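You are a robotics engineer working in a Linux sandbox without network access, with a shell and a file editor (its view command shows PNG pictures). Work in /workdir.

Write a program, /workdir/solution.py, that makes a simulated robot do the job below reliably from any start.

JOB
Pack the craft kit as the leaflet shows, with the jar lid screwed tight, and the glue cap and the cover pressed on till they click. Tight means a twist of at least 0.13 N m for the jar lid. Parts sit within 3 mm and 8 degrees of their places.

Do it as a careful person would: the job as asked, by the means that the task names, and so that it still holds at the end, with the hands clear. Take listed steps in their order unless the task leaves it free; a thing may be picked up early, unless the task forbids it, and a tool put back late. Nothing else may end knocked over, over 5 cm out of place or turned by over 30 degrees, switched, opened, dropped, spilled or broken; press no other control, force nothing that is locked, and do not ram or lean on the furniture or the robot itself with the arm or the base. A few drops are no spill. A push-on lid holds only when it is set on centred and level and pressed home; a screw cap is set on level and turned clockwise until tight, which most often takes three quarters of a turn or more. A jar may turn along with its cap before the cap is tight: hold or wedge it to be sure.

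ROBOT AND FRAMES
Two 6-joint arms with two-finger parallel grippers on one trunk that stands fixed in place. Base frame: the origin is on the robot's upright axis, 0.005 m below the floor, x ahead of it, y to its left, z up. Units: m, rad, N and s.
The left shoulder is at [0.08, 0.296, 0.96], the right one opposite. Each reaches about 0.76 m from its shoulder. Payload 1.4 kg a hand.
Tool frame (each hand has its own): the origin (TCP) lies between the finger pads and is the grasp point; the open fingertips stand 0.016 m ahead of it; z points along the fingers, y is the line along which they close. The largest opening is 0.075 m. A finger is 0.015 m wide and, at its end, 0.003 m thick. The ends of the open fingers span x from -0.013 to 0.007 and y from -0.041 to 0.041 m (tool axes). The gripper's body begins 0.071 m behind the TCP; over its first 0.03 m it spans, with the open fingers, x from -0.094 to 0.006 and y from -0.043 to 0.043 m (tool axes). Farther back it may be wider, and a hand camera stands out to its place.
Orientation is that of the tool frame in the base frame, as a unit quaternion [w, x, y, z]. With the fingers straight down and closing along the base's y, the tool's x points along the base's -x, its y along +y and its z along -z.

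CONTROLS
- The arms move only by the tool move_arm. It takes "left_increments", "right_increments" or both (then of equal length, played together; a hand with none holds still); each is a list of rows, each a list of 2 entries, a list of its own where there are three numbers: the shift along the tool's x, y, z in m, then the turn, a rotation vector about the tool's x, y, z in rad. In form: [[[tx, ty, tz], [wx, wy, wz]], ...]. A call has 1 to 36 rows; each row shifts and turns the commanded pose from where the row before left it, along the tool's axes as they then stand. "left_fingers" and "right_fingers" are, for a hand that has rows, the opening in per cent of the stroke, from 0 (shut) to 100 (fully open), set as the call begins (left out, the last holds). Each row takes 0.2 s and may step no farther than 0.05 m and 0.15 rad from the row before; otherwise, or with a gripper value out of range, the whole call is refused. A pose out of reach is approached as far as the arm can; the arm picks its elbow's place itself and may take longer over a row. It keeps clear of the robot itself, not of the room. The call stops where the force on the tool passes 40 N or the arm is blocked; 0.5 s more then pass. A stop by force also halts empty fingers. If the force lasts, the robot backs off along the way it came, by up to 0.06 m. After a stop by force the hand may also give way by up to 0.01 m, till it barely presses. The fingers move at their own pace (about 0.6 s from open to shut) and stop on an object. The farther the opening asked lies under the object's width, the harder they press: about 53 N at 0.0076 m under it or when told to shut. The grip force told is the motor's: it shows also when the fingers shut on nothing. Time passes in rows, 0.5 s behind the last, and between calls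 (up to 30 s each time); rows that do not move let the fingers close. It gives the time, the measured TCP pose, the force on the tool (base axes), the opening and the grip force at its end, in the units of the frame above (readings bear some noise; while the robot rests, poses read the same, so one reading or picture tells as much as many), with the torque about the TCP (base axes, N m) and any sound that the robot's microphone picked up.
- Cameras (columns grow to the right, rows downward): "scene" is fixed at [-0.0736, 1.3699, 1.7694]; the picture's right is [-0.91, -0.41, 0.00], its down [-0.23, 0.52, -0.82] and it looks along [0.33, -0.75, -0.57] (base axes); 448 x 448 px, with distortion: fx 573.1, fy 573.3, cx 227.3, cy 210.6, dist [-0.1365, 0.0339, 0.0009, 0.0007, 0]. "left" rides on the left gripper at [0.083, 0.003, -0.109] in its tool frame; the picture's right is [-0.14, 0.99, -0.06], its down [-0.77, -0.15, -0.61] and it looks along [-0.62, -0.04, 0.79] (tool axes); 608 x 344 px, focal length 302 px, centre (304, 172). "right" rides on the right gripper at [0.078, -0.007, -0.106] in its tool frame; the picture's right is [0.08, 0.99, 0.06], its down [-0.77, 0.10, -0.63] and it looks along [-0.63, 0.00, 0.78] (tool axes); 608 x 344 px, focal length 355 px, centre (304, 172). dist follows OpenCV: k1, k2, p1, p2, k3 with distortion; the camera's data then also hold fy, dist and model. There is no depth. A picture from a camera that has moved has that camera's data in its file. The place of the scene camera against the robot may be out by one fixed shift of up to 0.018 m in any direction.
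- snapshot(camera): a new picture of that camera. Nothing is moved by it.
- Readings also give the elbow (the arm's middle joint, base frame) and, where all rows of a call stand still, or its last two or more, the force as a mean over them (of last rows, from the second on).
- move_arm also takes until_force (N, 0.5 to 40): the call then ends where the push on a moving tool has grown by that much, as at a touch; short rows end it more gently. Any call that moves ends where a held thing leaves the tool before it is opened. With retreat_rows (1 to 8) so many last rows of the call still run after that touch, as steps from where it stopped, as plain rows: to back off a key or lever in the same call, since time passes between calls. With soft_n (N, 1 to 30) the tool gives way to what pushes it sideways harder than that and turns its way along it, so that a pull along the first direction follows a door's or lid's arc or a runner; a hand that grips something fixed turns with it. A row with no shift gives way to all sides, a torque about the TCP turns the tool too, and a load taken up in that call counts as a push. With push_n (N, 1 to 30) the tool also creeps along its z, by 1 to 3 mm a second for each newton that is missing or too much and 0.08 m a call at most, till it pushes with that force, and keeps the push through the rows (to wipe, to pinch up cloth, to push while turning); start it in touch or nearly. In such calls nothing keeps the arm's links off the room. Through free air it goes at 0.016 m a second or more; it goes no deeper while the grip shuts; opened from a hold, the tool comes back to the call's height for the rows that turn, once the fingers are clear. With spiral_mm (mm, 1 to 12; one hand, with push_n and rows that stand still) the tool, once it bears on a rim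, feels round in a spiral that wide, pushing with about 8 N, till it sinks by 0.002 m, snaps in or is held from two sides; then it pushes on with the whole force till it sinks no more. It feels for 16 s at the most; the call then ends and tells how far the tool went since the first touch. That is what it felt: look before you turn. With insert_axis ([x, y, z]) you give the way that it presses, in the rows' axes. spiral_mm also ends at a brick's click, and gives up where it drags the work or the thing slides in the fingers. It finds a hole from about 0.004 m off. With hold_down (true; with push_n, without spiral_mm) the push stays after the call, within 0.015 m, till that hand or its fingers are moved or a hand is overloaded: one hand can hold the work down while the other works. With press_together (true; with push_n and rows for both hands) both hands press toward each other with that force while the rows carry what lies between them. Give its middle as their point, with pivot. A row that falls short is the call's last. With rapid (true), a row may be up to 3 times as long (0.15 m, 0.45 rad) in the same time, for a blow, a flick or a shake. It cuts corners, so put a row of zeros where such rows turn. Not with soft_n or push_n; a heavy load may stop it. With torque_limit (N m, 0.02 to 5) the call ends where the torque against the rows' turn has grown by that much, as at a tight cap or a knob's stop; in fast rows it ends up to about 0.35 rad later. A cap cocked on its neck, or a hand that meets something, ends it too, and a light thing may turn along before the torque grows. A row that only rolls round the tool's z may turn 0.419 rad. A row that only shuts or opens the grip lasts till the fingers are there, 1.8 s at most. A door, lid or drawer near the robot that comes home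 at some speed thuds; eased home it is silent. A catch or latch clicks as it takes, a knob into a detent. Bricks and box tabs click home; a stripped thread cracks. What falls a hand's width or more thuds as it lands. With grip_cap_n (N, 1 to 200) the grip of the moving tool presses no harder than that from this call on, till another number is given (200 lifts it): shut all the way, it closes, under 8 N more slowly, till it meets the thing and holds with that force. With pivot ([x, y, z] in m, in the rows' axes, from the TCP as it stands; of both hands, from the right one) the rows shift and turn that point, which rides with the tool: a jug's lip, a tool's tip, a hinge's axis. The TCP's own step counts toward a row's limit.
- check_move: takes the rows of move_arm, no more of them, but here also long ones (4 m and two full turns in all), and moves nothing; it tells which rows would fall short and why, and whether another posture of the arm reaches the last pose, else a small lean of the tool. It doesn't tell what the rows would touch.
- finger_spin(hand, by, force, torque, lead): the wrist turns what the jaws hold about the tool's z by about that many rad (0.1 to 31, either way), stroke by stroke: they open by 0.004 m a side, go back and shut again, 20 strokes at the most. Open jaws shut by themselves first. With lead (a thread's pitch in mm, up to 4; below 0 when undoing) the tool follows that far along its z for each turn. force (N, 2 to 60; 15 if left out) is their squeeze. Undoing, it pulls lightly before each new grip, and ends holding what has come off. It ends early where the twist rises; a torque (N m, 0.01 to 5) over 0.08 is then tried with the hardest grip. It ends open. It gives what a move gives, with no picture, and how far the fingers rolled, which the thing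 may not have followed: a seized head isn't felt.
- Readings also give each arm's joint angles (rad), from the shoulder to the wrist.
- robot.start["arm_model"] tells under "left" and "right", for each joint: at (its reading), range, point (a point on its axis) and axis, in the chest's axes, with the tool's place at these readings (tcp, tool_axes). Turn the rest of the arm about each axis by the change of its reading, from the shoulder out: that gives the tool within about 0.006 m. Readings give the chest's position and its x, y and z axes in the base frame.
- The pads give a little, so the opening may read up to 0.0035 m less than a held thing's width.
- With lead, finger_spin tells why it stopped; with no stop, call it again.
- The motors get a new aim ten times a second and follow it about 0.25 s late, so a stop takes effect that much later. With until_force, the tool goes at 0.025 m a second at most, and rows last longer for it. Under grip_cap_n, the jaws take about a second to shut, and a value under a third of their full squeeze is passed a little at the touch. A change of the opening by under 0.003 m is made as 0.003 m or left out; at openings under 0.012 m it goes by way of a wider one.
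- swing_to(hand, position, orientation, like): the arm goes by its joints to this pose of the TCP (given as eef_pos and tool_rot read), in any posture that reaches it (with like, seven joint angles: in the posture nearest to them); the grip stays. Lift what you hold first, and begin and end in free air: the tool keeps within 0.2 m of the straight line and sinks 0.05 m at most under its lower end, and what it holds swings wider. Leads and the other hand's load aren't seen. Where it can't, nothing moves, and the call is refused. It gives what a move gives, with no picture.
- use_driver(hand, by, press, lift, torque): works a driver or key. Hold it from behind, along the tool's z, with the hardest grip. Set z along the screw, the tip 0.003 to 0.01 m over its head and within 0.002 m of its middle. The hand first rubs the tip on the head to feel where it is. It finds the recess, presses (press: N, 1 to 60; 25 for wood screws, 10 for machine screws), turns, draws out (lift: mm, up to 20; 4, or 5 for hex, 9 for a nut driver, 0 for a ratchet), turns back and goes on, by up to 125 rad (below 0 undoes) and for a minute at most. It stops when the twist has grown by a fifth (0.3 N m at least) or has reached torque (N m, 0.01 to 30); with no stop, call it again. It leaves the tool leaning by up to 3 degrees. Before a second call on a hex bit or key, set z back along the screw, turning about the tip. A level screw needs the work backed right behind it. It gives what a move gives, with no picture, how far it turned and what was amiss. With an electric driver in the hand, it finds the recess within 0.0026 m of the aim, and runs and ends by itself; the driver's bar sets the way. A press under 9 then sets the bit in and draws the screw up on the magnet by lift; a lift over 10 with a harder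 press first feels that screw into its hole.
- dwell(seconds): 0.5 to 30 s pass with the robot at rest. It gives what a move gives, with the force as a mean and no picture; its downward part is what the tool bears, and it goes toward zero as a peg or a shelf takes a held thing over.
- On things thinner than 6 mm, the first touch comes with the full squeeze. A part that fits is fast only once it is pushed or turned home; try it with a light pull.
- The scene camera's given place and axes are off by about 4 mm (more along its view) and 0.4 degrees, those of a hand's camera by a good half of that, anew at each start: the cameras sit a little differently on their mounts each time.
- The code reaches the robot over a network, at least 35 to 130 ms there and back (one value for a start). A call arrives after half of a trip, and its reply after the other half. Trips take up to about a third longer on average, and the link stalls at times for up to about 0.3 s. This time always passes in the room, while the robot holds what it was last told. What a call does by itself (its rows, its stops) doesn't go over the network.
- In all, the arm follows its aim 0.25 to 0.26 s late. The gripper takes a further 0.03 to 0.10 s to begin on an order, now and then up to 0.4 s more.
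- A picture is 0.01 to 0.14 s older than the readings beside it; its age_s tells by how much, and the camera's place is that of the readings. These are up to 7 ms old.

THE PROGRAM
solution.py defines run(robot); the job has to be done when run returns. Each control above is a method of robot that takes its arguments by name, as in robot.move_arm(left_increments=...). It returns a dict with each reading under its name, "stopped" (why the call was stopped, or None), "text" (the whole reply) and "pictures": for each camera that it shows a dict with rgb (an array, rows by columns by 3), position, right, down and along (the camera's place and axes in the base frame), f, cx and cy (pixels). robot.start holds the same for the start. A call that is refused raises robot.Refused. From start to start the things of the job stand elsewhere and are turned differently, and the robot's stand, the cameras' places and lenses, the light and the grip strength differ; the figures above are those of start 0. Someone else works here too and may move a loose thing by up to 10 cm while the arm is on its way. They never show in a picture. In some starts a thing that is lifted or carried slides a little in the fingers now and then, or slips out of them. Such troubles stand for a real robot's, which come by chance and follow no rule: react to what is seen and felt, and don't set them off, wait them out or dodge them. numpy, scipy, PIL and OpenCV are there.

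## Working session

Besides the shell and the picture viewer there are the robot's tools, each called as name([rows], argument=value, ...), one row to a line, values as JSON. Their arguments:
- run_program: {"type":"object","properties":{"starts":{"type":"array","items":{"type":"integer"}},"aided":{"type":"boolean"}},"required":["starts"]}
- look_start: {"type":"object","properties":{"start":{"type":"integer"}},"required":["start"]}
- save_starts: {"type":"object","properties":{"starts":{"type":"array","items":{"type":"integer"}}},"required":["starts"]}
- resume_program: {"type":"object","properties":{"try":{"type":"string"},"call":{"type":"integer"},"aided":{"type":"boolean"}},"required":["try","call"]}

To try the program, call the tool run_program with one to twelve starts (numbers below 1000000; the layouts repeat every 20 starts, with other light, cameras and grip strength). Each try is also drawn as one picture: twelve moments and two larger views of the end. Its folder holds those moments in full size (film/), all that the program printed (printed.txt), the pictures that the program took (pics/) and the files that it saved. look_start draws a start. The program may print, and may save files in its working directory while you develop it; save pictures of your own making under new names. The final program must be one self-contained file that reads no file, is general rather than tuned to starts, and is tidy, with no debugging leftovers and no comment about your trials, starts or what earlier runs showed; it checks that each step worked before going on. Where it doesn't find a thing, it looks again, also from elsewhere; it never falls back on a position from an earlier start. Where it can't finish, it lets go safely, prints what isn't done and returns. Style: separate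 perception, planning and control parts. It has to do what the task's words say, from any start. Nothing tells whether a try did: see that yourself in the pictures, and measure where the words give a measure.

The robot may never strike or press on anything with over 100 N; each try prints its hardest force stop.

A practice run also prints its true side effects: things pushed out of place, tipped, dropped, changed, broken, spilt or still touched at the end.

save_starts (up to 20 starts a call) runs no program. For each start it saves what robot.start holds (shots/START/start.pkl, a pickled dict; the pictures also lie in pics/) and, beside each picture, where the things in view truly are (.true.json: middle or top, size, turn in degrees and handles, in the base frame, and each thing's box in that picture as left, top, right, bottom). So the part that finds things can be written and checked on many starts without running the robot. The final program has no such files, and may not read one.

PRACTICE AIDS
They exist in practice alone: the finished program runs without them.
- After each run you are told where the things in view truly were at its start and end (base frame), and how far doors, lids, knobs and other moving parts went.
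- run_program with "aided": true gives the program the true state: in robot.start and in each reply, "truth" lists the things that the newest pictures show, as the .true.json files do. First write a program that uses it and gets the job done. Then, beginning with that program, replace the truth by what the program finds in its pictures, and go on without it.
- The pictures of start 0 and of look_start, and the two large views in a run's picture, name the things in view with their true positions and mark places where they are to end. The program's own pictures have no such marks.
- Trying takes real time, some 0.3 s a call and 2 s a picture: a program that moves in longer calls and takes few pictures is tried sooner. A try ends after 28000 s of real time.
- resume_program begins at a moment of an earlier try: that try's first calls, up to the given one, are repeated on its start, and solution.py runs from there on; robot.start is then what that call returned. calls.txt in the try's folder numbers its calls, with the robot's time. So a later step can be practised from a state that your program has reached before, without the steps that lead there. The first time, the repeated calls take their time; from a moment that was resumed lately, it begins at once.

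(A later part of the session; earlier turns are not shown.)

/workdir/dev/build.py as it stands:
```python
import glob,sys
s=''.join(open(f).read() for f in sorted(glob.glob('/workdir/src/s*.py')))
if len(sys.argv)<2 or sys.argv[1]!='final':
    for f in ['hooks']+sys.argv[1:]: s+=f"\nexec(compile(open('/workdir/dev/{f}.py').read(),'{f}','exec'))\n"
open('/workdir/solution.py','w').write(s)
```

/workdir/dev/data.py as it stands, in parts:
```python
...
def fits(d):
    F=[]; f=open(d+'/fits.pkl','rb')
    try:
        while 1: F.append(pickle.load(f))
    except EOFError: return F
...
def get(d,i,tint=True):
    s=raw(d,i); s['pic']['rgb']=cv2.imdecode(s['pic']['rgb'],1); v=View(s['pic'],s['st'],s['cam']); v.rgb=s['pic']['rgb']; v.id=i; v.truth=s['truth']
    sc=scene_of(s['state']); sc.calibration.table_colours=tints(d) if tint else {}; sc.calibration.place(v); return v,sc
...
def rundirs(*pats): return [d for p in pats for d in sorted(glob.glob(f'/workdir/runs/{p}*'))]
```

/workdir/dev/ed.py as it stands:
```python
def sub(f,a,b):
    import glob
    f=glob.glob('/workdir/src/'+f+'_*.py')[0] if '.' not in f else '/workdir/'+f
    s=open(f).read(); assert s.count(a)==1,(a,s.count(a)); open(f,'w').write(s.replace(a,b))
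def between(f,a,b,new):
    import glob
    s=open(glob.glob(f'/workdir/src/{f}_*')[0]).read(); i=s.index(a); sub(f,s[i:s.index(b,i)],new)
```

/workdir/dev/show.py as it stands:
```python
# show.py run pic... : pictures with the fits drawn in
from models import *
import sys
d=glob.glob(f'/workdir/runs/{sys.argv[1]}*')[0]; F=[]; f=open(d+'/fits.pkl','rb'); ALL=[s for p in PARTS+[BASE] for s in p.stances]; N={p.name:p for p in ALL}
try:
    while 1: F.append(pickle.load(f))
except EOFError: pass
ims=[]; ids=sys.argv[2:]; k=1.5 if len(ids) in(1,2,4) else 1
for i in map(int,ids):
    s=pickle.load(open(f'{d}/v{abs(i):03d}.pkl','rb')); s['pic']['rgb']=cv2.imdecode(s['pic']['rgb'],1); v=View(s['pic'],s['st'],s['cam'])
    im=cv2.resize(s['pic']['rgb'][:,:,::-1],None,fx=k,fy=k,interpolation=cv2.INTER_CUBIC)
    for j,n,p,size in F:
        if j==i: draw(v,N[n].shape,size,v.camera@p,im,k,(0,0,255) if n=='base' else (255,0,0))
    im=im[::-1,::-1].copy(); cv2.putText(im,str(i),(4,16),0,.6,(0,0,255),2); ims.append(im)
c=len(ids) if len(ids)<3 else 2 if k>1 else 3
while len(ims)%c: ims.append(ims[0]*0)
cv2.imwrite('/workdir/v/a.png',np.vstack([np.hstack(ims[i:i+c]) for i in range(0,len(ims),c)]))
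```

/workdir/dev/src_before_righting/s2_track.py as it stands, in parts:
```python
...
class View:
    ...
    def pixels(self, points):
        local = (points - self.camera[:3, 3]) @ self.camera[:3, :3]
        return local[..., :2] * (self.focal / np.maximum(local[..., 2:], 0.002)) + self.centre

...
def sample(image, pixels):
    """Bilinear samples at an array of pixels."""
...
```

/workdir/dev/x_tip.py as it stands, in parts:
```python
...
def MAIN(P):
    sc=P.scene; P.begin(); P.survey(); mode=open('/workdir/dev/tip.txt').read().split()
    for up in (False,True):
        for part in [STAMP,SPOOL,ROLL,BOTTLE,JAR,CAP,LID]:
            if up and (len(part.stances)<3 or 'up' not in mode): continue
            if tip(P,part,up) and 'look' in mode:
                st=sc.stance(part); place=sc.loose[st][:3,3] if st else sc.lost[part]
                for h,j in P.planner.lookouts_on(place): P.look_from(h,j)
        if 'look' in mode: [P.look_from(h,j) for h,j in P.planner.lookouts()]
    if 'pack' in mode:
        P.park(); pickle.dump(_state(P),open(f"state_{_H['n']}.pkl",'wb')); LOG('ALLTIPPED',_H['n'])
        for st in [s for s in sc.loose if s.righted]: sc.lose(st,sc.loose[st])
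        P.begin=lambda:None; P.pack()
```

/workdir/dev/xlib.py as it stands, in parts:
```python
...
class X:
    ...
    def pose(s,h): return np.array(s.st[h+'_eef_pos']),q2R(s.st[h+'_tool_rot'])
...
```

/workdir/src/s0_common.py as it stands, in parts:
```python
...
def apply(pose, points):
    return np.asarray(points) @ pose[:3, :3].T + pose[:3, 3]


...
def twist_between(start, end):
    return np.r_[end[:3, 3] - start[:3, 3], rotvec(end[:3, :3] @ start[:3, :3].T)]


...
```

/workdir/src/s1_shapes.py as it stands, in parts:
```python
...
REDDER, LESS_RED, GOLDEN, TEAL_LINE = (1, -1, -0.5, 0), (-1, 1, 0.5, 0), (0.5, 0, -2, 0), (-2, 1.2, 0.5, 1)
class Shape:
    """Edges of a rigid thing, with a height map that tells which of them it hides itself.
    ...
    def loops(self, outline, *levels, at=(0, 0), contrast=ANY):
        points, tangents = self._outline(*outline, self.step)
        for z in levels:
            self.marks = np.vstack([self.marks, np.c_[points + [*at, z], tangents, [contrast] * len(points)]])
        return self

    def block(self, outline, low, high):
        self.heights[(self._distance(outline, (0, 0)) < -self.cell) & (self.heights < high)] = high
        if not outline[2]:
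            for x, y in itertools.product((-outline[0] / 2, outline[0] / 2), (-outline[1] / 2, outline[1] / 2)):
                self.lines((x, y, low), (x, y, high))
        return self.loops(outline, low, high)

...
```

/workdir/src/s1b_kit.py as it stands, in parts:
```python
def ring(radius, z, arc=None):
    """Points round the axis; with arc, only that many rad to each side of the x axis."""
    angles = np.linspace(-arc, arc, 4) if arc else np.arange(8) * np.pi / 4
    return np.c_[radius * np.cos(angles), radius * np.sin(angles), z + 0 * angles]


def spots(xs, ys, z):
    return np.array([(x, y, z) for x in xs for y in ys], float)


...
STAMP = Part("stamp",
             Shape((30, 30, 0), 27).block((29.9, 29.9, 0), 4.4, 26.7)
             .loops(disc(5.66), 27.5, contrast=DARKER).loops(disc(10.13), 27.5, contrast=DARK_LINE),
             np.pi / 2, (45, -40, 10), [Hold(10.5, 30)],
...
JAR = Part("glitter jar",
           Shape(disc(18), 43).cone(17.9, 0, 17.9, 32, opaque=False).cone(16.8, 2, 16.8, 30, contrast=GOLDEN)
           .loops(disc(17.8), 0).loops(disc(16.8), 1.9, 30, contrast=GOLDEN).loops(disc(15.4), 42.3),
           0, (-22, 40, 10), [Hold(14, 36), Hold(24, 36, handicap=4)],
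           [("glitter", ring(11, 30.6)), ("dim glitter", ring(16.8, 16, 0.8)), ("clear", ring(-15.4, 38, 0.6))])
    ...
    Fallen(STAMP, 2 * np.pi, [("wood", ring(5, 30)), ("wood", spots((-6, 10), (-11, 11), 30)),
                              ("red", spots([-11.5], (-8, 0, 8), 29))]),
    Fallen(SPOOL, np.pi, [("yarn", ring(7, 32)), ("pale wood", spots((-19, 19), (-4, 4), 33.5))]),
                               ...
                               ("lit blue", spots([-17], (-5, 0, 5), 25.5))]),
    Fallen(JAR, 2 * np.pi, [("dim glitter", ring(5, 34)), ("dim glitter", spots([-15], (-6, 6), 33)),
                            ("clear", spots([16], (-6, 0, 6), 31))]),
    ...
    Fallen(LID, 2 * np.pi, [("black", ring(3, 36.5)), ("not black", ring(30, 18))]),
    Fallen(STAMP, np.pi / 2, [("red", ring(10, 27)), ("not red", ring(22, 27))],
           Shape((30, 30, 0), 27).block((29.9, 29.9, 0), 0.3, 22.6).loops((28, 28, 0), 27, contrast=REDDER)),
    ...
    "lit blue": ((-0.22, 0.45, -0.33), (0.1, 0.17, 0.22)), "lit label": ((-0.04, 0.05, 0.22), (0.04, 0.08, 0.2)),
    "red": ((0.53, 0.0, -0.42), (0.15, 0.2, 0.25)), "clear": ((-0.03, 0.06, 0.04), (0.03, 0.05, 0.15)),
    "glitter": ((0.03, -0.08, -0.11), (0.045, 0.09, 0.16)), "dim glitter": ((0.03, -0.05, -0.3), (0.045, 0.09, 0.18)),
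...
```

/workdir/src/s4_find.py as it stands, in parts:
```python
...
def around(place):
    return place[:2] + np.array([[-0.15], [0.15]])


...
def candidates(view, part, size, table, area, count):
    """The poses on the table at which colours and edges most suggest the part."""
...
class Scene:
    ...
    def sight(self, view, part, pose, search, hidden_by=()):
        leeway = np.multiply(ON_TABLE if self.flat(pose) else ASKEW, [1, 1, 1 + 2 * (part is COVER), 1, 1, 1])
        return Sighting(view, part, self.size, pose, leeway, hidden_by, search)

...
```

run_program(starts=[234,235,236], aided=true)

```text
start 234: the program ran to its end; ended at 1836 s after 957 calls; force stops 0; side effects: none; picture: runs/055_start234/film.png
truly, at the start (base frame, m): kit base middle [0.523, 0.056, 0.764], turned -79.0 degrees; chalk pastel middle [0.697, 0.106, 0.751], turned 3.0 degrees; chalk pastel middle [0.486, -0.156, 0.751], turned -30.0 degrees; chalk pastel middle [0.671, 0.267, 0.751], turned 14.0 degrees; chalk pastel middle [0.443, 0.333, 0.751], turned -59.0 degrees; glue bottle middle [0.365, 0.337, 0.773], turned -33.0 degrees; glitter jar middle [0.482, 0.202, 0.765], turned -79.0 degrees; yarn spool middle [0.385, 0.199, 0.764], turned -137.0 degrees; sticker roll middle [0.546, 0.275, 0.753], turned -34.0 degrees; stamp block middle [0.503, -0.348, 0.757], turned -153.0 degrees; bottle cap middle [0.373, 0.103, 0.753], turned -172.0 degrees; jar lid middle [0.713, 0.019, 0.749], turned -48.0 degrees; kit cover middle [0.684, -0.294, 0.793], turned -69.0 degrees
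truly, at the end (base frame, m): kit base middle [0.428, 0.074, 0.764], turned -81.0 degrees; chalk pastel middle [0.39, 0.159, 0.761], turned -81.0 degrees; chalk pastel middle [0.394, 0.127, 0.761], turned -81.0 degrees; chalk pastel middle [0.4, 0.095, 0.761], turned 99.0 degrees; chalk pastel middle [0.405, 0.063, 0.761], turned -81.0 degrees; glue bottle middle [0.455, 0.163, 0.783], turned -12.0 degrees; glitter jar middle [0.452, 0.221, 0.761], turned -38.0 degrees; yarn spool middle [0.475, 0.041, 0.781], turned 167.0 degrees; sticker roll middle [0.441, -0.008, 0.77], turned -122.0 degrees; stamp block middle [0.397, 0.024, 0.767], turned -171.0 degrees; bottle cap middle [0.481, 0.242, 0.752], turned -58.0 degrees; jar lid middle [0.713, 0.019, 0.749], turned -48.0 degrees; kit cover middle [0.684, -0.294, 0.793], turned -69.0 degrees
the lying glue cap has moved
the lying stamp isn't where it was
the glitter jar doesn't show
the glitter jar doesn't show
the glitter jar doesn't show

start 235: the program ran to its end; ended at 1604 s after 947 calls; force stops 0; side effects: none; picture: runs/055_start235/film.png
truly, at the start (base frame, m): kit base middle [0.473, -0.04, 0.763], turned -86.0 degrees; chalk pastel middle [0.429, 0.267, 0.751], turned 172.0 degrees; chalk pastel middle [0.662, 0.132, 0.751], turned -119.0 degrees; chalk pastel middle [0.586, 0.252, 0.751], turned -133.0 degrees; chalk pastel middle [0.658, 0.336, 0.751], turned -97.0 degrees; glue bottle middle [0.294, -0.264, 0.773], turned 129.0 degrees; glitter jar middle [0.604, 0.084, 0.764], turned 111.0 degrees; yarn spool middle [0.605, -0.008, 0.764], turned -65.0 degrees; sticker roll middle [0.361, 0.267, 0.753], turned 143.0 degrees; stamp block middle [0.295, -0.306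, 0.757], turned -86.0 degrees; bottle cap middle [0.524, 0.323, 0.753], turned 45.0 degrees; jar lid middle [0.293, -0.078, 0.749], turned -137.0 degrees; kit cover middle [0.465, -0.301, 0.793], turned 177.0 degrees
truly, at the end (base frame, m): kit base middle [0.397, 0.019, 0.763], turned -86.0 degrees; chalk pastel middle [0.366, 0.105, 0.76], turned 94.0 degrees; chalk pastel middle [0.368, 0.073, 0.76], turned -86.0 degrees; chalk pastel middle [0.371, 0.041, 0.76], turned -86.0 degrees; chalk pastel middle [0.373, 0.009, 0.76], turned -86.0 degrees; glue bottle middle [0.43, 0.104, 0.782], turned -8.0 degrees; glitter jar middle [0.435, 0.043, 0.774], turned 84.0 degrees; yarn spool middle [0.439, -0.017, 0.78], turned 19.0 degrees; sticker roll middle [0.403, -0.062, 0.77], turned -46.0 degrees; stamp block middle [0.363, -0.028, 0.766], turned -176.0 degrees; bottle cap middle [0.43, 0.104, 0.807], turned 33.0 degrees; jar lid middle [0.435, 0.043, 0.793], turned -147.0 degrees; kit cover middle [0.397, 0.019, 0.798], turned -85.0 degrees
the jar lid has moved
the lying stamp isn't where it was

start 236: the program ran to its end; ended at 1311 s after 768 calls; force stops 0; side effects: none; picture: runs/055_start236/film.png
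truly, at the start (base frame, m): kit base middle [0.433, 0.037, 0.769], turned 22.0 degrees; chalk pastel middle [0.276, 0.16, 0.756], turned 115.0 degrees; chalk pastel middle [0.506, 0.187, 0.756], turned 111.0 degrees; chalk pastel middle [0.31, 0.304, 0.756], turned 148.0 degrees; chalk pastel middle [0.386, 0.297, 0.756], turned -127.0 degrees; glue bottle middle [0.312, -0.402, 0.779], turned 168.0 degrees; glitter jar middle [0.648, -0.001, 0.77], turned -127.0 degrees; yarn spool middle [0.323, -0.188, 0.77], turned -83.0 degrees; sticker roll middle [0.578, 0.22, 0.759], turned -164.0 degrees; stamp block middle [0.661, 0.068, 0.762], turned -120.0 degrees; bottle cap middle [0.614, 0.158, 0.759], turned -15.0 degrees; jar lid middle [0.349, -0.244, 0.754], turned -118.0 degrees; kit cover middle [0.501, -0.268, 0.799], turned 156.0 degrees; venus ball middle [0.348, 0.64, 0.774], turned -60.0 degrees; saturn ball middle [0.411, 0.641, 0.778], turned -85.0 degrees; neptune ball middle [0.343, 0.699, 0.777], turned -60.0 degrees
truly, at the end (base frame, m): kit base middle [0.393, 0.025, 0.769], turned 21.0 degrees; chalk pastel middle [0.318, -0.032, 0.766], turned 21.0 degrees; chalk pastel middle [0.348, -0.02, 0.766], turned 21.0 degrees; chalk pastel middle [0.379, -0.008, 0.766], turned 21.0 degrees; chalk pastel middle [0.409, 0.004, 0.766], turned -159.0 degrees; glue bottle middle [0.301, 0.032, 0.788], turned -136.0 degrees; glitter jar middle [0.358, 0.054, 0.78], turned 140.0 degrees; yarn spool middle [0.415, 0.077, 0.786], turned -169.0 degrees; sticker roll middle [0.469, 0.054, 0.776], turned -133.0 degrees; stamp block middle [0.447, 0.005, 0.772], turned 21.0 degrees; bottle cap middle [0.301, 0.032, 0.813], turned -45.0 degrees; jar lid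 middle [0.358, 0.054, 0.799], turned 78.0 degrees; kit cover middle [0.392, 0.025, 0.804], turned -159.0 degrees
the stamp has moved
the spool has moved
the lying stamp has moved
the glitter jar isn't where it was
```

```bash
cd /workdir && for s in 234 235 236; do echo == $s; grep -nE "TIPPED|FIND|SETB" runs/055_start$s/log.txt | cut -c1-150 | tail -n +2; done
```

```text
== 234
118:TIPPED lying stamp True True
188:TIPPED lying spool True True
312:TIPPED lying sticker roll True True
372:TIPPED lying glue bottle True True
458:TIPPED lying glitter jar True True
550:TIPPED lying glue cap True True
854:TIPPED lying jar lid False False
856:ALLTIPPED 256
864: FIND {'stamp': None, 'lying stamp': [508.0, -332.0], 'upturned stamp': None}
878: FIND {'spool': None, 'lying spool': [380.0, 212.0]}
888: FIND {'sticker roll': None, 'lying sticker roll': [403.0, 45.0]}
900: FIND {'glue bottle': None, 'lying glue bottle': [351.0, 347.0]}
913: FIND {'glitter jar': None, 'lying glitter jar': None}
918: FIND {'glitter jar': None, 'lying glitter jar': None}
925: FIND {'glue cap': None, 'lying glue cap': [362.0, 109.0], 'upturned glue cap': None}
959: FIND {'glitter jar': None, 'lying glitter jar': None}
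994: FIND {'glitter jar': None, 'lying glitter jar': None}
1401: FIND {'lying glue cap': [471.0, 255.0]}
1402:SETBACK the lying glue cap has moved 0
1540:SETBACK the lying stamp isn't where it was
1549: FIND {'stamp': None, 'lying stamp': [510.0, -334.0], 'upturned stamp': None}
2115: FIND {'glitter jar': None, 'lying glitter jar': None}
2120: FIND {'glitter jar': None, 'lying glitter jar': None}
2154: FIND {'glitter jar': None, 'lying glitter jar': None}
2189: FIND {'glitter jar': None, 'lying glitter jar': None}
2190:SETBACK the glitter jar doesn't show 12
2204: FIND {'glitter jar': None, 'lying glitter jar': None}
2209: FIND {'glitter jar': None, 'lying glitter jar': None}
2243: FIND {'glitter jar': None, 'lying glitter jar': None}
2278: FIND {'glitter jar': None, 'lying glitter jar': None}
2279:SETBACK the glitter jar doesn't show 12
2293: FIND {'glitter jar': None, 'lying glitter jar': None}
2298: FIND {'glitter jar': None, 'lying glitter jar': None}
2332: FIND {'glitter jar': None, 'lying glitter jar': None}
2367: FIND {'glitter jar': None, 'lying glitter jar': None}
2368:SETBACK the glitter jar doesn't show 12
== 235
192:TIPPED lying stamp True True
280:TIPPED lying spool True True
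368:TIPPED lying sticker roll True True
412:TIPPED lying glue bottle True True
496:TIPPED lying glitter jar True True
541:TIPPED lying glue cap True True
590: FIND {'lying jar lid': None}
591:TIPPED lying jar lid True False
593:ALLTIPPED 219
605: FIND {'stamp': None, 'lying stamp': [354.0, -91.0], 'upturned stamp': None}
617: FIND {'spool': None, 'lying spool': [330.0, 45.0]}
626: FIND {'sticker roll': None, 'lying sticker roll': [346.0, 274.0]}
634: FIND {'glue bottle': None, 'lying glue bottle': [294.0, -266.0]}
644: FIND {'glitter jar': None, 'lying glitter jar': [584.0, 103.0]}
649: FIND {'glue cap': None, 'lying glue cap': [505.0, 340.0], 'upturned glue cap': None}
657: FIND {'jar lid': [295.0, -82.0], 'lying jar lid': None, 'upturned jar lid': None}
1178:SETBACK the jar lid has moved 0
1189:SETBACK the lying stamp isn't where it was
1203: FIND {'stamp': None, 'lying stamp': [327.0, -146.0], 'upturned stamp': None}
== 236
138:SETBACK the stamp has moved
233:TIPPED lying stamp True True
241: FIND {'spool': [330.0, -119.0]}
242:SETBACK the spool has moved
307:TIPPED lying spool True True
372:TIPPED lying sticker roll True True
407:TIPPED lying glue bottle True True
503: FIND {'lying stamp': None}
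504:SETBACK the lying stamp has moved 0
516:SETBACK the glitter jar isn't where it was
519:TIPPED lying glitter jar False False
603:TIPPED lying glue cap True True
665:TIPPED lying jar lid True True
667:ALLTIPPED 226
678: FIND {'stamp': [361.0, 152.0], 'lying stamp': None, 'upturned stamp': None}
690: FIND {'spool': None, 'lying spool': [428.0, -101.0]}
700: FIND {'sticker roll': None, 'lying sticker roll': [569.0, 232.0]}
708: FIND {'glue bottle': None, 'lying glue bottle': [335.0, -397.0]}
722: FIND {'glitter jar': [420.0, 235.0], 'lying glitter jar': None}
729: FIND {'glue cap': None, 'lying glue cap': [413.0, 164.0], 'upturned glue cap': None}
736: FIND {'jar lid': None, 'lying jar lid': [363.0, -235.0], 'upturned jar lid': None}
```

```bash
cd /workdir/dev && sed -n '450,458p;901,918p' ../runs/055_start234/log.txt | grep -E "pic|jar"; ./ctx 055_start234 1525,1541 stamp; ./ctx 055_start235 1165,1190 stamp;  ./ctx 055_start236 505,517 jar
```

```text
  #146 pic 56
    fit 56 lying glitter jar q0.56 c0.39 sh1.00 n297 [ 1.8 -1.5  1.9 -0.   0.  -0.9]
TIPPED lying glitter jar True True
  #277 pic 101
    fit 101 glitter jar q0.36 c0.01 sh1.00 n231 [ -1.6   1.  -12.6  -9.3  -8.5  -0. ]
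    fit 101 glitter jar q0.28 c0.01 sh1.00 n229 [ 0.3 -0.3  0.   0.   0.  -0. ]
 DOUBT glitter jar False TRUE [-136.   -53.5] z[-14.8  32.2] tilt90 yaw258.0
  #279 pic 102
    fit 102 glitter jar q0.39 c0.01 sh1.00 n237 [ -1.7   0.8  -9.2  -3.4 -11.7   0. ]
    fit 102 glitter jar q0.28 c0.01 sh1.00 n232 [-0.2  0.3  0.   0.   0.  -0. ]
 DOUBT glitter jar False TRUE [-136.   -53.5] z[-14.8  32.2] tilt90 yaw258.0
 FIND {'glitter jar': None, 'lying glitter jar': None}
  #281 pic 103
 DOUBT glitter jar None TRUE [-136.   -53.5] z[-14.8  32.2] tilt90 yaw258.0
 FIND {'glitter jar': None, 'lying glitter jar': None}
 #537 move l n2 t973.9 [398.7 52.8 780.1] F [-2.6 2.6 2.5] Mz -0.02 o 0.0239 
 #538 move l n7 t975.9 [396.6 51.8 801.2] F [ 0.7 -0.3 -1.7] Mz -0.02 o 0.0239 
 DONE pink chalk TRUE [0.2 0.1] z[ 0.2 15.2] tilt0 yaw0.0
MOVE @539 lying stamp relay right lean17 w30 cost1.5 [ 508.2 -331.7] [ 527. -331.7] cpu207
 #540 move l n13 t982.5 [ 243.8 272.7 1040.7] F [ 0.6 -0.3 -1.6] Mz 0.03 o 0.02 
 #541 move r n18 t986.8 [ 500.3 -329.5 800.8] F [ 0.7 -0.3 0.2] Mz -0.06 o 0.0448 
 fit 202 lying stamp q0.47 c0.11 sh1.00 n82 [ 1.4 -3.8 0.3 0. 0. 0. ]
SETBACK the lying stamp isn't where it was
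 #543 move r n2 t988.2 [ 500.3 -329.5 800.8] F [-0.5 -0.4 0.9] Mz -0.01 o 0.0448 
 #425 move l n13 t741.1 [ 242.5 271.2 1040.2] F [ 0.4 0. -2. ] Mz 0.04 o 0.0205 
 #426 move r n12 t744.2 [ 337.3 -153. 807.9] F [0.4 0. 1.2] Mz -0.03 o 0.0442 
 fit 146 lying stamp q0.55 c0.84 sh1.00 n82 [-1.5 0.1 -0.2 -0. 0. 1.5]
 #428 move r n2 t745.5 [ 336.4 -152.3 796.2] F [-0.7 -1.1 1.7] Mz -0.02 o 0.0442 
 fit 147 lying stamp q0.60 c0.56 sh1.00 n81 [ 0.3 0. -0.6 -0. 0. -0.1]
SETBACK the jar lid has moved 0
 #430 move r n2 t746.8 [ 336.4 -152.3 796.2] F [-0.8 -0.8 1.3] Mz -0.08 o 0.0442 
 #431 move r n8 t749.0 [ 337.8 -151.9 835.6] F [ 0.1 -0.2 -1.8] Mz 0.0 o 0.0442 
MOVE @431 lying stamp relay left lean26 w30 cost1.9 [ 328.4 -146.2] [ 337.7 -162.3] cpu117
 #432 move r n12 t755.5 [ 245.7 -272.9 1040.9] F [-0.1 1.5 -1.6] Mz 0.01 o 0.0205 
 #433 move l n17 t759.6 [ 334.3 -156.6 809.8] F [-0.1 -0.4 1.1] Mz 0.0 o 0.0445 
 fit 148 lying stamp q0.50 c0.49 sh1.00 n96 [ 3.9 -1.8 1.6 0. -0. -0.1]
SETBACK the lying stamp isn't where it was
 #435 move l n2 t761.0 [ 334.3 -156.6 809.7] F [ 0.3 -0.2 0.6] Mz -0.03 o 0.0445 
 #163 move l n2 t313.0 [392.2 216.3 828.5] F [0.1 0.1 1.8] Mz -0.07 o 0.0513 
 #164 move l n8 t315.1 [392.1 217. 869.7] F [ 0.6 -1.1 -1.6] Mz 0.0 o 0.0513 
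MOVE @164 glitter jar relay left lean44 w36 cost1.1 [424.2 229.9] [417.6 254.4] cpu80
 #165 move l n11 t320.9 [398.6 188.1 824.2] F [0.5 0.9 1.8] Mz -0.04 o 0.0513 
 fit 60 glitter jar q0.49 c0.57 sh1.00 n292 [-0. -0.8 0.7 0.2 -0.2 0. ]
SETBACK the glitter jar isn't where it was
 #167 move l n2 t322.2 [398.5 188.1 824.2] F [-0.1 0.4 1.6] Mz -0.04 o 0.0513 
```

```bash
cd /workdir/dev && python show.py 055_start234 56 202 -102 -103 && cp ../v/a.png ../v/b.png && python show.py 055_start235 148 && cp ../v/a.png ../v/c.png && python show.py 055_start236 60 && python -c "
import cv2,numpy as np
a,b,c=[cv2.imread(f'/workdir/v/{n}.png') for n in 'abc']
cv2.imwrite('/workdir/v/a.png',np.vstack([b,np.hstack([c,a])]))"
```

```text
(no output)
```

View /workdir/v/a.png

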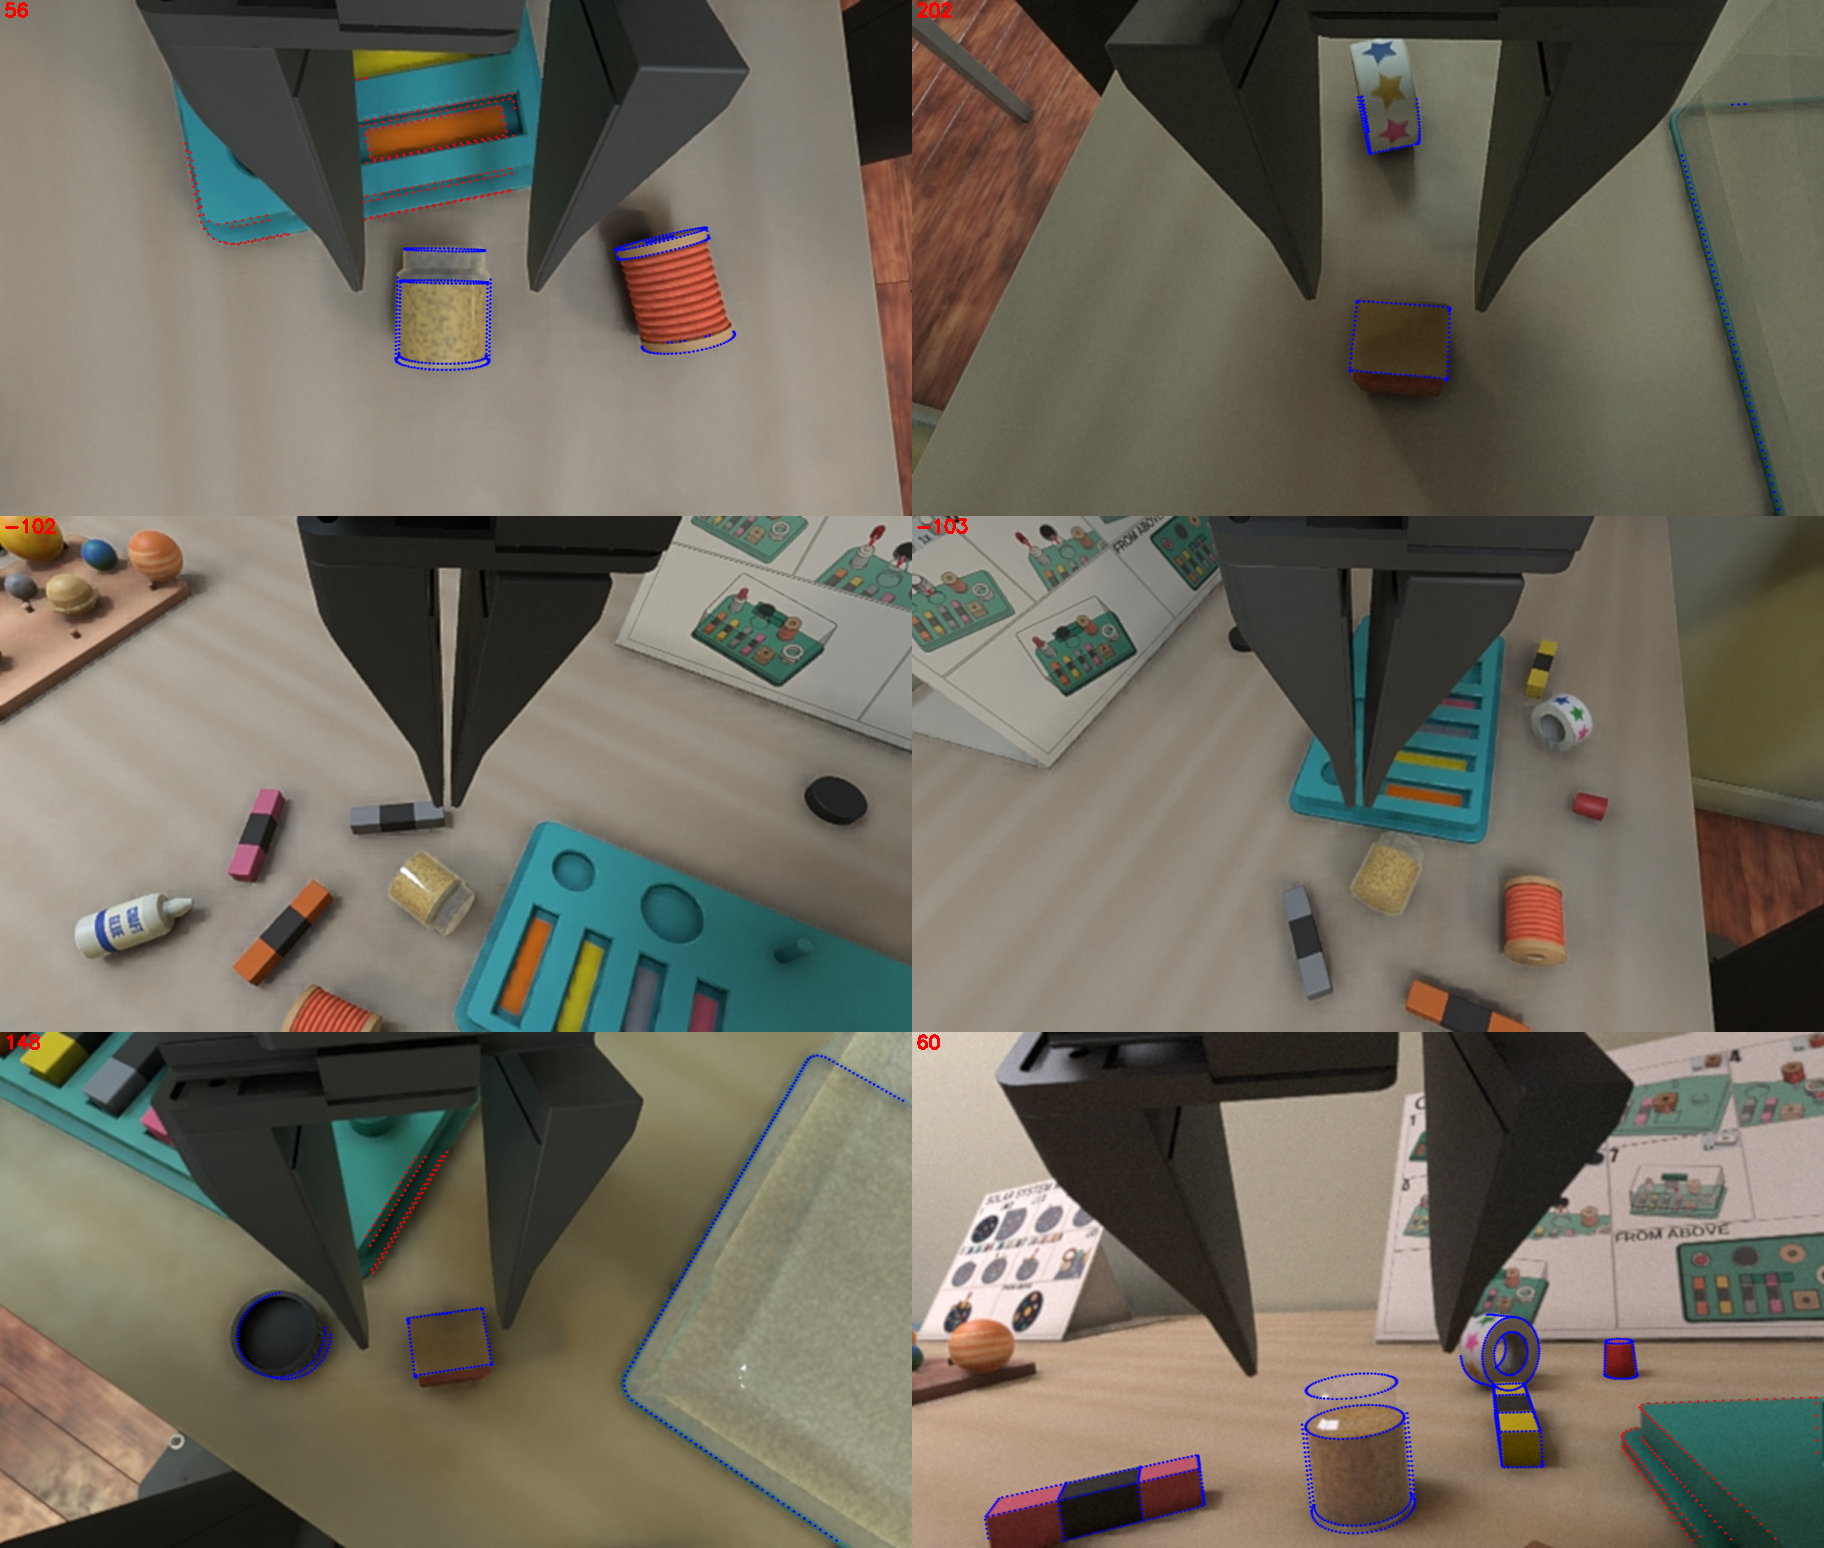

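```bash
cd /workdir/dev && cat > t_fall3.py <<'EOF'
from data import *
import sys
np.set_printoptions(precision=2,suppress=True,linewidth=200)
A=collections.defaultdict(list); Q=collections.defaultdict(list)
for d in rundirs(*sys.argv[1:]):
    F=collections.defaultdict(dict)
    for i,n,p,size in fits(d):
        if N[n].righted: F[i][n]=p
    for i in F:
        try: v,sc=get(d,i)
        except KeyError: continue
        for n,p in F[i].items():
            st=N[n]
            if sc.held is st: continue
            s=sc.sight(v,st,v.camera@p,0)
            if s.share<0.95 or s.quality<0.44: continue
            Q[n].append((s.quality,s.colours))
            for k,(col,pts) in enumerate(st.patches):
                if not col.startswith('not'): A[n,k,col].append(np.median(sample(v.tones,v.pixels(apply(s.pose,pts*sc.size))),0))
for k in sorted(A): print(k,len(A[k]),*np.percentile(A[k],[10,50,90],axis=0))
for k in Q: print(k,*np.percentile(Q[k],[10,50,90],axis=0))
EOF
python t_fall3.py 054 055
```

```text
('lying glitter jar', 0, 'dim glitter') 18 [-0.02 -0.08 -0.31] [ 0.   -0.06 -0.17] [ 0.02 -0.03 -0.03]
('lying glitter jar', 1, 'dim glitter') 18 [-0.01 -0.11 -0.33] [ 0.   -0.05 -0.16] [ 0.03 -0.03 -0.04]
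('lying glitter jar', 2, 'clear') 18 [-0.11  0.02 -0.31] [-0.04  0.06 -0.12] [-0.02  0.1   0.04]
('lying glue bottle', 0, 'lit label') 17 [-0.08 -0.01 -0.07] [-0.06  0.06  0.12] [-0.    0.1   0.24]
('lying glue bottle', 1, 'white') 17 [-0.08  0.04 -0.15] [-0.06  0.07 -0.02] [-0.03  0.12  0.11]
('lying glue bottle', 2, 'lit blue') 17 [-0.28  0.06 -0.38] [-0.09  0.21 -0.23] [-0.05  0.55  0.18]
('lying glue cap', 0, 'red') 38 [ 0.31 -0.01 -0.58] [ 0.46  0.04 -0.43] [ 0.58  0.09 -0.18]
('lying jar lid', 0, 'black') 9 [-0.05  0.03 -0.68] [-0.04  0.08 -0.54] [-0.02  0.12 -0.47]
('lying spool', 0, 'yarn') 33 [ 0.36 -0.3  -0.61] [ 0.41 -0.16 -0.37] [ 0.53 -0.1  -0.15]
('lying spool', 1, 'pale wood') 33 [ 0.04 -0.18 -0.36] [ 0.08 -0.14 -0.22] [ 0.14 -0.09 -0.05]
('lying stamp', 0, 'wood') 32 [ 0.07 -0.22 -0.46] [ 0.1  -0.11 -0.29] [ 0.13 -0.06 -0.03]
('lying stamp', 1, 'wood') 32 [ 0.07 -0.21 -0.4 ] [ 0.09 -0.1  -0.22] [ 0.12 -0.03  0.01]
('lying stamp', 2, 'red') 32 [ 0.08 -0.13 -0.58] [ 0.29 -0.05 -0.44] [ 0.37 -0.01 -0.11]
('lying sticker roll', 0, 'white') 30 [-0.14  0.06 -0.1 ] [-0.09  0.14  0.09] [-0.07  0.19  0.25]
('lying sticker roll', 1, 'white') 30 [-0.09  0.03 -0.03] [-0.07  0.11  0.11] [-0.05  0.17  0.26]
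lying stamp [0.5  0.18] [0.61 0.68] [0.78 0.86]
lying spool [0.56 0.53] [0.68 0.85] [0.77 0.96]
lying sticker roll [0.62 0.39] [0.7  0.55] [0.77 0.89]
lying glue bottle [0.65 0.14] [0.73 0.5 ] [0.78 0.86]
lying glitter jar [0.45 0.14] [0.53 0.85] [0.64 0.95]
lying glue cap [0.52 0.59] [0.7  0.93] [0.76 0.97]
lying jar lid [0.7 0.8] [0.83 0.84] [0.85 0.96]
```

```bash
cd /workdir/dev && cat > t_.py <<'EOF'
from data import *
np.set_printoptions(precision=2,suppress=True,linewidth=200)
d=rundirs('055_start234')[0]; st=JAR.stances[1]; pose=get(d,60)[1].loose[st]
for i in (101,102,103):
    v,sc=get(d,i); s=sc.sight(v,st,pose,10); print(i,round(s.quality,2),round(s.colours,2),twist_between(pose,s.pose)*1000,[np.median(sample(v.tones,v.pixels(apply(s.pose,pts*sc.size))),0) for c,pts in st.patches])
    for p in candidates(v,st,sc.size,sc.calibration.table,around(pose[:3,3]),3):
        t=sc.sight(v,st,p,0); print('    ',twist_between(s.pose,p)[[0,1,5]]*[1000,1000,57],round(t.quality,2),round(t.colours,2))
EOF
python t_.py
```

```text
101 0.53 0.24 [  3.97  -0.93   0.78  -3.13   0.09 135.66] [array([ 0.05, -0.24, -0.03], dtype=float32), array([ 0.04, -0.25, -0.04], dtype=float32), array([-0.03,  0.01, -0.1 ], dtype=float32)]
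     [-66.47  23.43   1.57] 0.21 0.72
     [-16.47  95.93  31.5 ] 0.15 0.68
     [-43.97 -21.57 -88.2 ] 0.16 0.84
102 0.64 0.29 [  4.57  -1.06   1.01   1.85   0.05 146.97] [array([ 0.05, -0.21, -0.01], dtype=float32), array([ 0.04, -0.19,  0.02], dtype=float32), array([-0.03,  0.03, -0.21], dtype=float32)]
     [ -7.07 -23.94 -78.88] 0.34 0.81
     [  7.93 -21.44  99.72] 0.32 0.8
     [ -32.07  -26.44 -168.65] 0.28 0.76
103 0.47 0.19 [  5.17  -0.55   0.72   0.48   0.06 136.78] [array([ 0.05, -0.25, -0.05], dtype=float32), array([ 0.05, -0.26, -0.04], dtype=float32), array([-0.02,  0.01, -0.12], dtype=float32)]
     [-77.67 -39.45  21.46] 0.25 0.83
     [ -45.17 -129.45 -158.09] 0.28 0.88
     [ -52.67 -104.45   11.48] 0.23 0.76
```

```bash
cd /workdir/dev && cat > e_.py <<'EOF'
from ed import *
sub('s1b','''[("dim glitter", ring(5, 34)), ("dim glitter", spots''','''[("lit glitter", ring(5, 34)), ("lit glitter", spots''')
sub('s1b','''    "red": ((0.53''','''    "lit glitter": ((0.03, -0.17, -0.13), (0.045, 0.075, 0.16)), "rubber": ((0.35, -0.05, -0.4), (0.12, 0.15, 0.22)),
    "red": ((0.53''')
sub('s1b','("red", spots([-11.5]','("rubber", spots([-11.5]')
sub('s1b','[("red", ring(10, 27)), ("not red", ring(22, 27))]','[("rubber", ring(10, 27)), ("not red", ring(24, 27))]')
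sub('s1b','''Shape((30, 30, 0), 27).block((29.9, 29.9, 0), 4.4, 26.7)
''','''Shape((30, 30, 0), 27).block((29.9, 29.9, 0), 4.4, 26.7).loops((28, 28, 0), 0, contrast=REDDER)
''')
EOF
python e_.py && python t_.py && python t_fall.py 054 | grep -A6 "glitter jar" | grep -E "OK|BAD|start"; cd ..; grep -nE "^MOVE.*(lying|upturned)" runs/055_start23[56]/log.txt | cut -d: -f3 | cut -c1-110 | awk '{print $2,$3,$4,$5,$6,$7,$8,$9,$10}'
```

```text
101 0.53 0.92 [  3.97  -0.93   0.78  -3.13   0.09 135.66] [array([ 0.05, -0.24, -0.03], dtype=float32), array([ 0.04, -0.25, -0.04], dtype=float32), array([-0.03,  0.01, -0.1 ], dtype=float32)]
     [1.03 0.93 1.57] 0.53 0.92
     [  -1.47   10.93 -177.98] 0.46 0.77
     [ 6.03  5.93 90.39] 0.33 0.86
102 0.64 0.82 [  4.57  -1.06   1.01   1.85   0.05 146.97] [array([ 0.05, -0.21, -0.01], dtype=float32), array([ 0.04, -0.19,  0.02], dtype=float32), array([-0.03,  0.03, -0.21], dtype=float32)]
     [0.43 1.06 0.92] 0.63 0.83
     [  -2.07   11.06 -178.63] 0.45 0.55
     [ 5.43 11.06 89.74] 0.32 0.76
103 0.47 0.89 [  5.17  -0.55   0.72   0.48   0.06 136.78] [array([ 0.05, -0.25, -0.05], dtype=float32), array([ 0.05, -0.26, -0.04], dtype=float32), array([-0.02,  0.01, -0.12], dtype=float32)]
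     [-0.17  0.55  1.51] 0.47 0.89
     [ -7.67   3.05 -98.24] 0.36 0.71
     [  4.83   5.55 100.3 ] 0.28 0.76
054_start230 lying glitter jar 69 q0.50 c0.93 q0.49 c0.95 q0.46 c0.95
    OK  lying 2mm -0° 0.50/0.49 2.7s
    OK  lying 1mm 1° 0.48/0.45 2.5s
    OK  lying 2mm -0° 0.50/0.49/0.45 3.9s
054_start233 lying glitter jar 64 q0.50 c0.95 q0.58 c0.19 q0.61 c0.96
    OK  lying 0mm 3° 0.49/0.35 2.8s
    OK  lying 1mm 0° 0.35/0.60 2.5s
    OK  lying 1mm 0° 0.49/0.35/0.60 4.0s
@251 lying spool relay left lean0 w34 cost1.2 [329.7
@270 lying stamp relay right lean0 w30 cost1.2 [354.8
@424 lying stamp relay right lean17 w30 cost1.3 [
@431 lying stamp relay left lean26 w30 cost1.9 [
@441 lying stamp relay right lean17 w30 cost1.9 [
@492 lying spool relay left lean44 w34 cost0.9 [503.
@539 lying sticker roll relay left lean21 w42 cost1.2
@591 lying glue bottle relay right lean40 w26 cost1.4
@635 lying glitter jar relay left lean40 w36 cost1.5
@674 lying glue cap relay left lean26 w17 cost2.0
@720 upturned jar lid relay right lean49 w37 cost1.5
@739 lying jar lid relay right lean21 w37 cost1.7
@377 lying spool relay right lean17 w34 cost1.7 [
@416 lying sticker roll relay left lean34 w42 cost1.4
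@461 lying glue bottle relay right lean49 w26 cost1.4
@519 lying glue cap relay left lean26 w17 cost1.7
@562 lying jar lid relay right lean44 w37 cost1.3
```

```bash
cd /workdir/dev && sed -i "s/for part in \[STAMP,SPOOL,ROLL,BOTTLE,JAR,CAP,LID\]:/for part in [STAMP,JAR,CAP,LID] if 'few' in mode else [STAMP,SPOOL,ROLL,BOTTLE,JAR,CAP,LID]:/" x_tip.py && echo 'few up pack' > tip.txt && python build.py x_tip
```

```text
(no output)
```

run_program(starts=[234,237,238], aided=true)

```text
start 234: the program ran to its end; ended at 1005 s after 506 calls; force stops 0; side effects: none; picture: runs/056_start234/film.png
truly, at the start (base frame, m): kit base middle [0.523, 0.056, 0.764], turned -79.0 degrees; chalk pastel middle [0.697, 0.106, 0.751], turned 3.0 degrees; chalk pastel middle [0.486, -0.156, 0.751], turned -30.0 degrees; chalk pastel middle [0.671, 0.267, 0.751], turned 14.0 degrees; chalk pastel middle [0.443, 0.333, 0.751], turned -59.0 degrees; glue bottle middle [0.365, 0.337, 0.773], turned -33.0 degrees; glitter jar middle [0.482, 0.202, 0.765], turned -79.0 degrees; yarn spool middle [0.385, 0.199, 0.764], turned -137.0 degrees; sticker roll middle [0.546, 0.275, 0.753], turned -34.0 degrees; stamp block middle [0.503, -0.348, 0.757], turned -153.0 degrees; bottle cap middle [0.373, 0.103, 0.753], turned -172.0 degrees; jar lid middle [0.713, 0.019, 0.749], turned -48.0 degrees; kit cover middle [0.684, -0.294, 0.793], turned -69.0 degrees
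truly, at the end (base frame, m): kit base middle [0.402, 0.028, 0.764], turned -81.0 degrees; chalk pastel middle [0.362, 0.114, 0.761], turned 98.0 degrees; chalk pastel middle [0.368, 0.082, 0.761], turned -81.0 degrees; chalk pastel middle [0.372, 0.05, 0.761], turned 98.0 degrees; chalk pastel middle [0.378, 0.018, 0.761], turned -81.0 degrees; glue bottle middle [0.365, 0.337, 0.773], turned -33.0 degrees; glitter jar middle [0.481, 0.265, 0.761], turned -92.0 degrees; yarn spool middle [0.385, 0.199, 0.764], turned -137.0 degrees; sticker roll middle [0.546, 0.275, 0.753], turned -34.0 degrees; stamp block middle [0.474, -0.234, 0.758], turned -76.0 degrees; bottle cap middle [0.483, 0.217, 0.753], turned -166.0 degrees; jar lid middle [0.713, 0.019, 0.749], turned -48.0 degrees; kit cover middle [0.684, -0.294, 0.793], turned -69.0 degrees
the lying stamp isn't where it was
the lying stamp isn't where it was
the lying stamp isn't where it was
the lying stamp isn't where it was
the lying stamp isn't where it was
the lying stamp isn't where it was
the lying stamp isn't where it was
the lying stamp isn't where it was
the lying stamp isn't where it was
the lying stamp isn't where it was

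start 237: the program ran to its end; ended at 1163 s after 674 calls; force stops 0; side effects: none; picture: runs/056_start237/film.png
truly, at the start (base frame, m): kit base middle [0.405, -0.135, 0.763], turned -83.0 degrees; chalk pastel middle [0.211, -0.072, 0.75], turned 46.0 degrees; chalk pastel middle [0.429, 0.109, 0.75], turned 60.0 degrees; chalk pastel middle [0.486, 0.098, 0.75], turned 154.0 degrees; chalk pastel middle [0.537, -0.041, 0.75], turned -38.0 degrees; glue bottle middle [0.231, 0.193, 0.772], turned 124.0 degrees; glitter jar middle [0.318, 0.166, 0.764], turned 92.0 degrees; yarn spool middle [0.207, -0.23, 0.763], turned -139.0 degrees; sticker roll middle [0.379, 0.026, 0.753], turned 156.0 degrees; stamp block middle [0.538, -0.135, 0.756], turned -2.0 degrees; bottle cap middle [0.252, 0.08, 0.753], turned -135.0 degrees; jar lid middle [0.293, -0.189, 0.749], turned 83.0 degrees; kit cover middle [0.39, -0.448, 0.792], turned -41.0 degrees
truly, at the end (base frame, m): kit base middle [0.413, -0.141, 0.763], turned -82.0 degrees; chalk pastel middle [0.376, -0.057, 0.76], turned 98.0 degrees; chalk pastel middle [0.38, -0.088, 0.76], turned 98.0 degrees; chalk pastel middle [0.385, -0.12, 0.76], turned 98.0 degrees; chalk pastel middle [0.389, -0.151, 0.76], turned -82.0 degrees; glue bottle middle [0.439, -0.054, 0.782], turned 21.0 degrees; glitter jar middle [0.447, -0.114, 0.774], turned 166.0 degrees; yarn spool middle [0.456, -0.173, 0.78], turned -90.0 degrees; sticker roll middle [0.422, -0.22, 0.769], turned 47.0 degrees; stamp block middle [0.381, -0.189, 0.766], turned -82.0 degrees; bottle cap middle [0.439, -0.054, 0.806], turned -89.0 degrees; jar lid middle [0.447, -0.114, 0.792], turned -32.0 degrees; kit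 cover middle [0.413, -0.141, 0.797], turned 98.0 degrees; jupiter ball middle [0.481, 0.478, 0.778], turned -91.0 degrees
the lying stamp isn't where it was
the pink chalk isn't where it was
the jar lid isn't where it was

start 238: the program ran to its end; ended at 1347 s after 733 calls; force stops 0; side effects: none; picture: runs/056_start238/film.png
truly, at the start (base frame, m): kit base middle [0.495, 0.14, 0.764], turned -37.0 degrees; chalk pastel middle [0.691, 0.133, 0.752], turned 119.0 degrees; chalk pastel middle [0.515, -0.231, 0.752], turned -118.0 degrees; chalk pastel middle [0.71, 0.017, 0.752], turned 36.0 degrees; chalk pastel middle [0.546, -0.111, 0.752], turned -164.0 degrees; glue bottle middle [0.352, 0.333, 0.774], turned -147.0 degrees; glitter jar middle [0.401, 0.057, 0.765], turned -148.0 degrees; yarn spool middle [0.456, -0.136, 0.765], turned -21.0 degrees; sticker roll middle [0.276, 0.159, 0.754], turned -147.0 degrees; stamp block middle [0.387, -0.032, 0.758], turned -8.0 degrees; bottle cap middle [0.274, 0.329, 0.754], turned -119.0 degrees; jar lid middle [0.18, 0.225, 0.75], turned -131.0 degrees; kit cover middle [0.747, -0.151, 0.794], turned -171.0 degrees
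truly, at the end (base frame, m): kit base middle [0.398, 0.027, 0.764], turned -51.0 degrees; chalk pastel middle [0.322, 0.08, 0.761], turned 129.0 degrees; chalk pastel middle [0.342, 0.056, 0.761], turned -51.0 degrees; chalk pastel middle [0.362, 0.03, 0.761], turned 129.0 degrees; chalk pastel middle [0.382, 0.006, 0.761], turned -51.0 degrees; glue bottle middle [0.376, 0.115, 0.783], turned 134.0 degrees; glitter jar middle [0.384, 0.355, 0.762], turned 133.0 degrees; yarn spool middle [0.454, 0.022, 0.782], turned 0.0 degrees; sticker roll middle [0.45, -0.038, 0.771], turned -141.0 degrees; stamp block middle [0.396, -0.032, 0.767], turned 39.0 degrees; bottle cap middle [0.353, 0.247, 0.754], turned -68.0 degrees; jar lid middle [0.282, 0.15, 0.75], turned -111.0 degrees; kit cover middle [0.747, -0.151, 0.794], turned -171.0 degrees; saturn ball middle [0.099, 0.548, 0.774], turned -52.0 degrees; venus ball middle [0.039, 0.511, 0.77], turned -44.0 degrees
the jar lid isn't where it was
the lying glitter jar has moved
the lying glitter jar isn't where it was
the lying glitter jar isn't where it was
the lying glitter jar isn't where it was
the lying glitter jar isn't where it was
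the lying glitter jar isn't where it was
the lying glitter jar isn't where it was
the lying glitter jar isn't where it was
the lying glitter jar isn't where it was
the lying glitter jar isn't where it was
```

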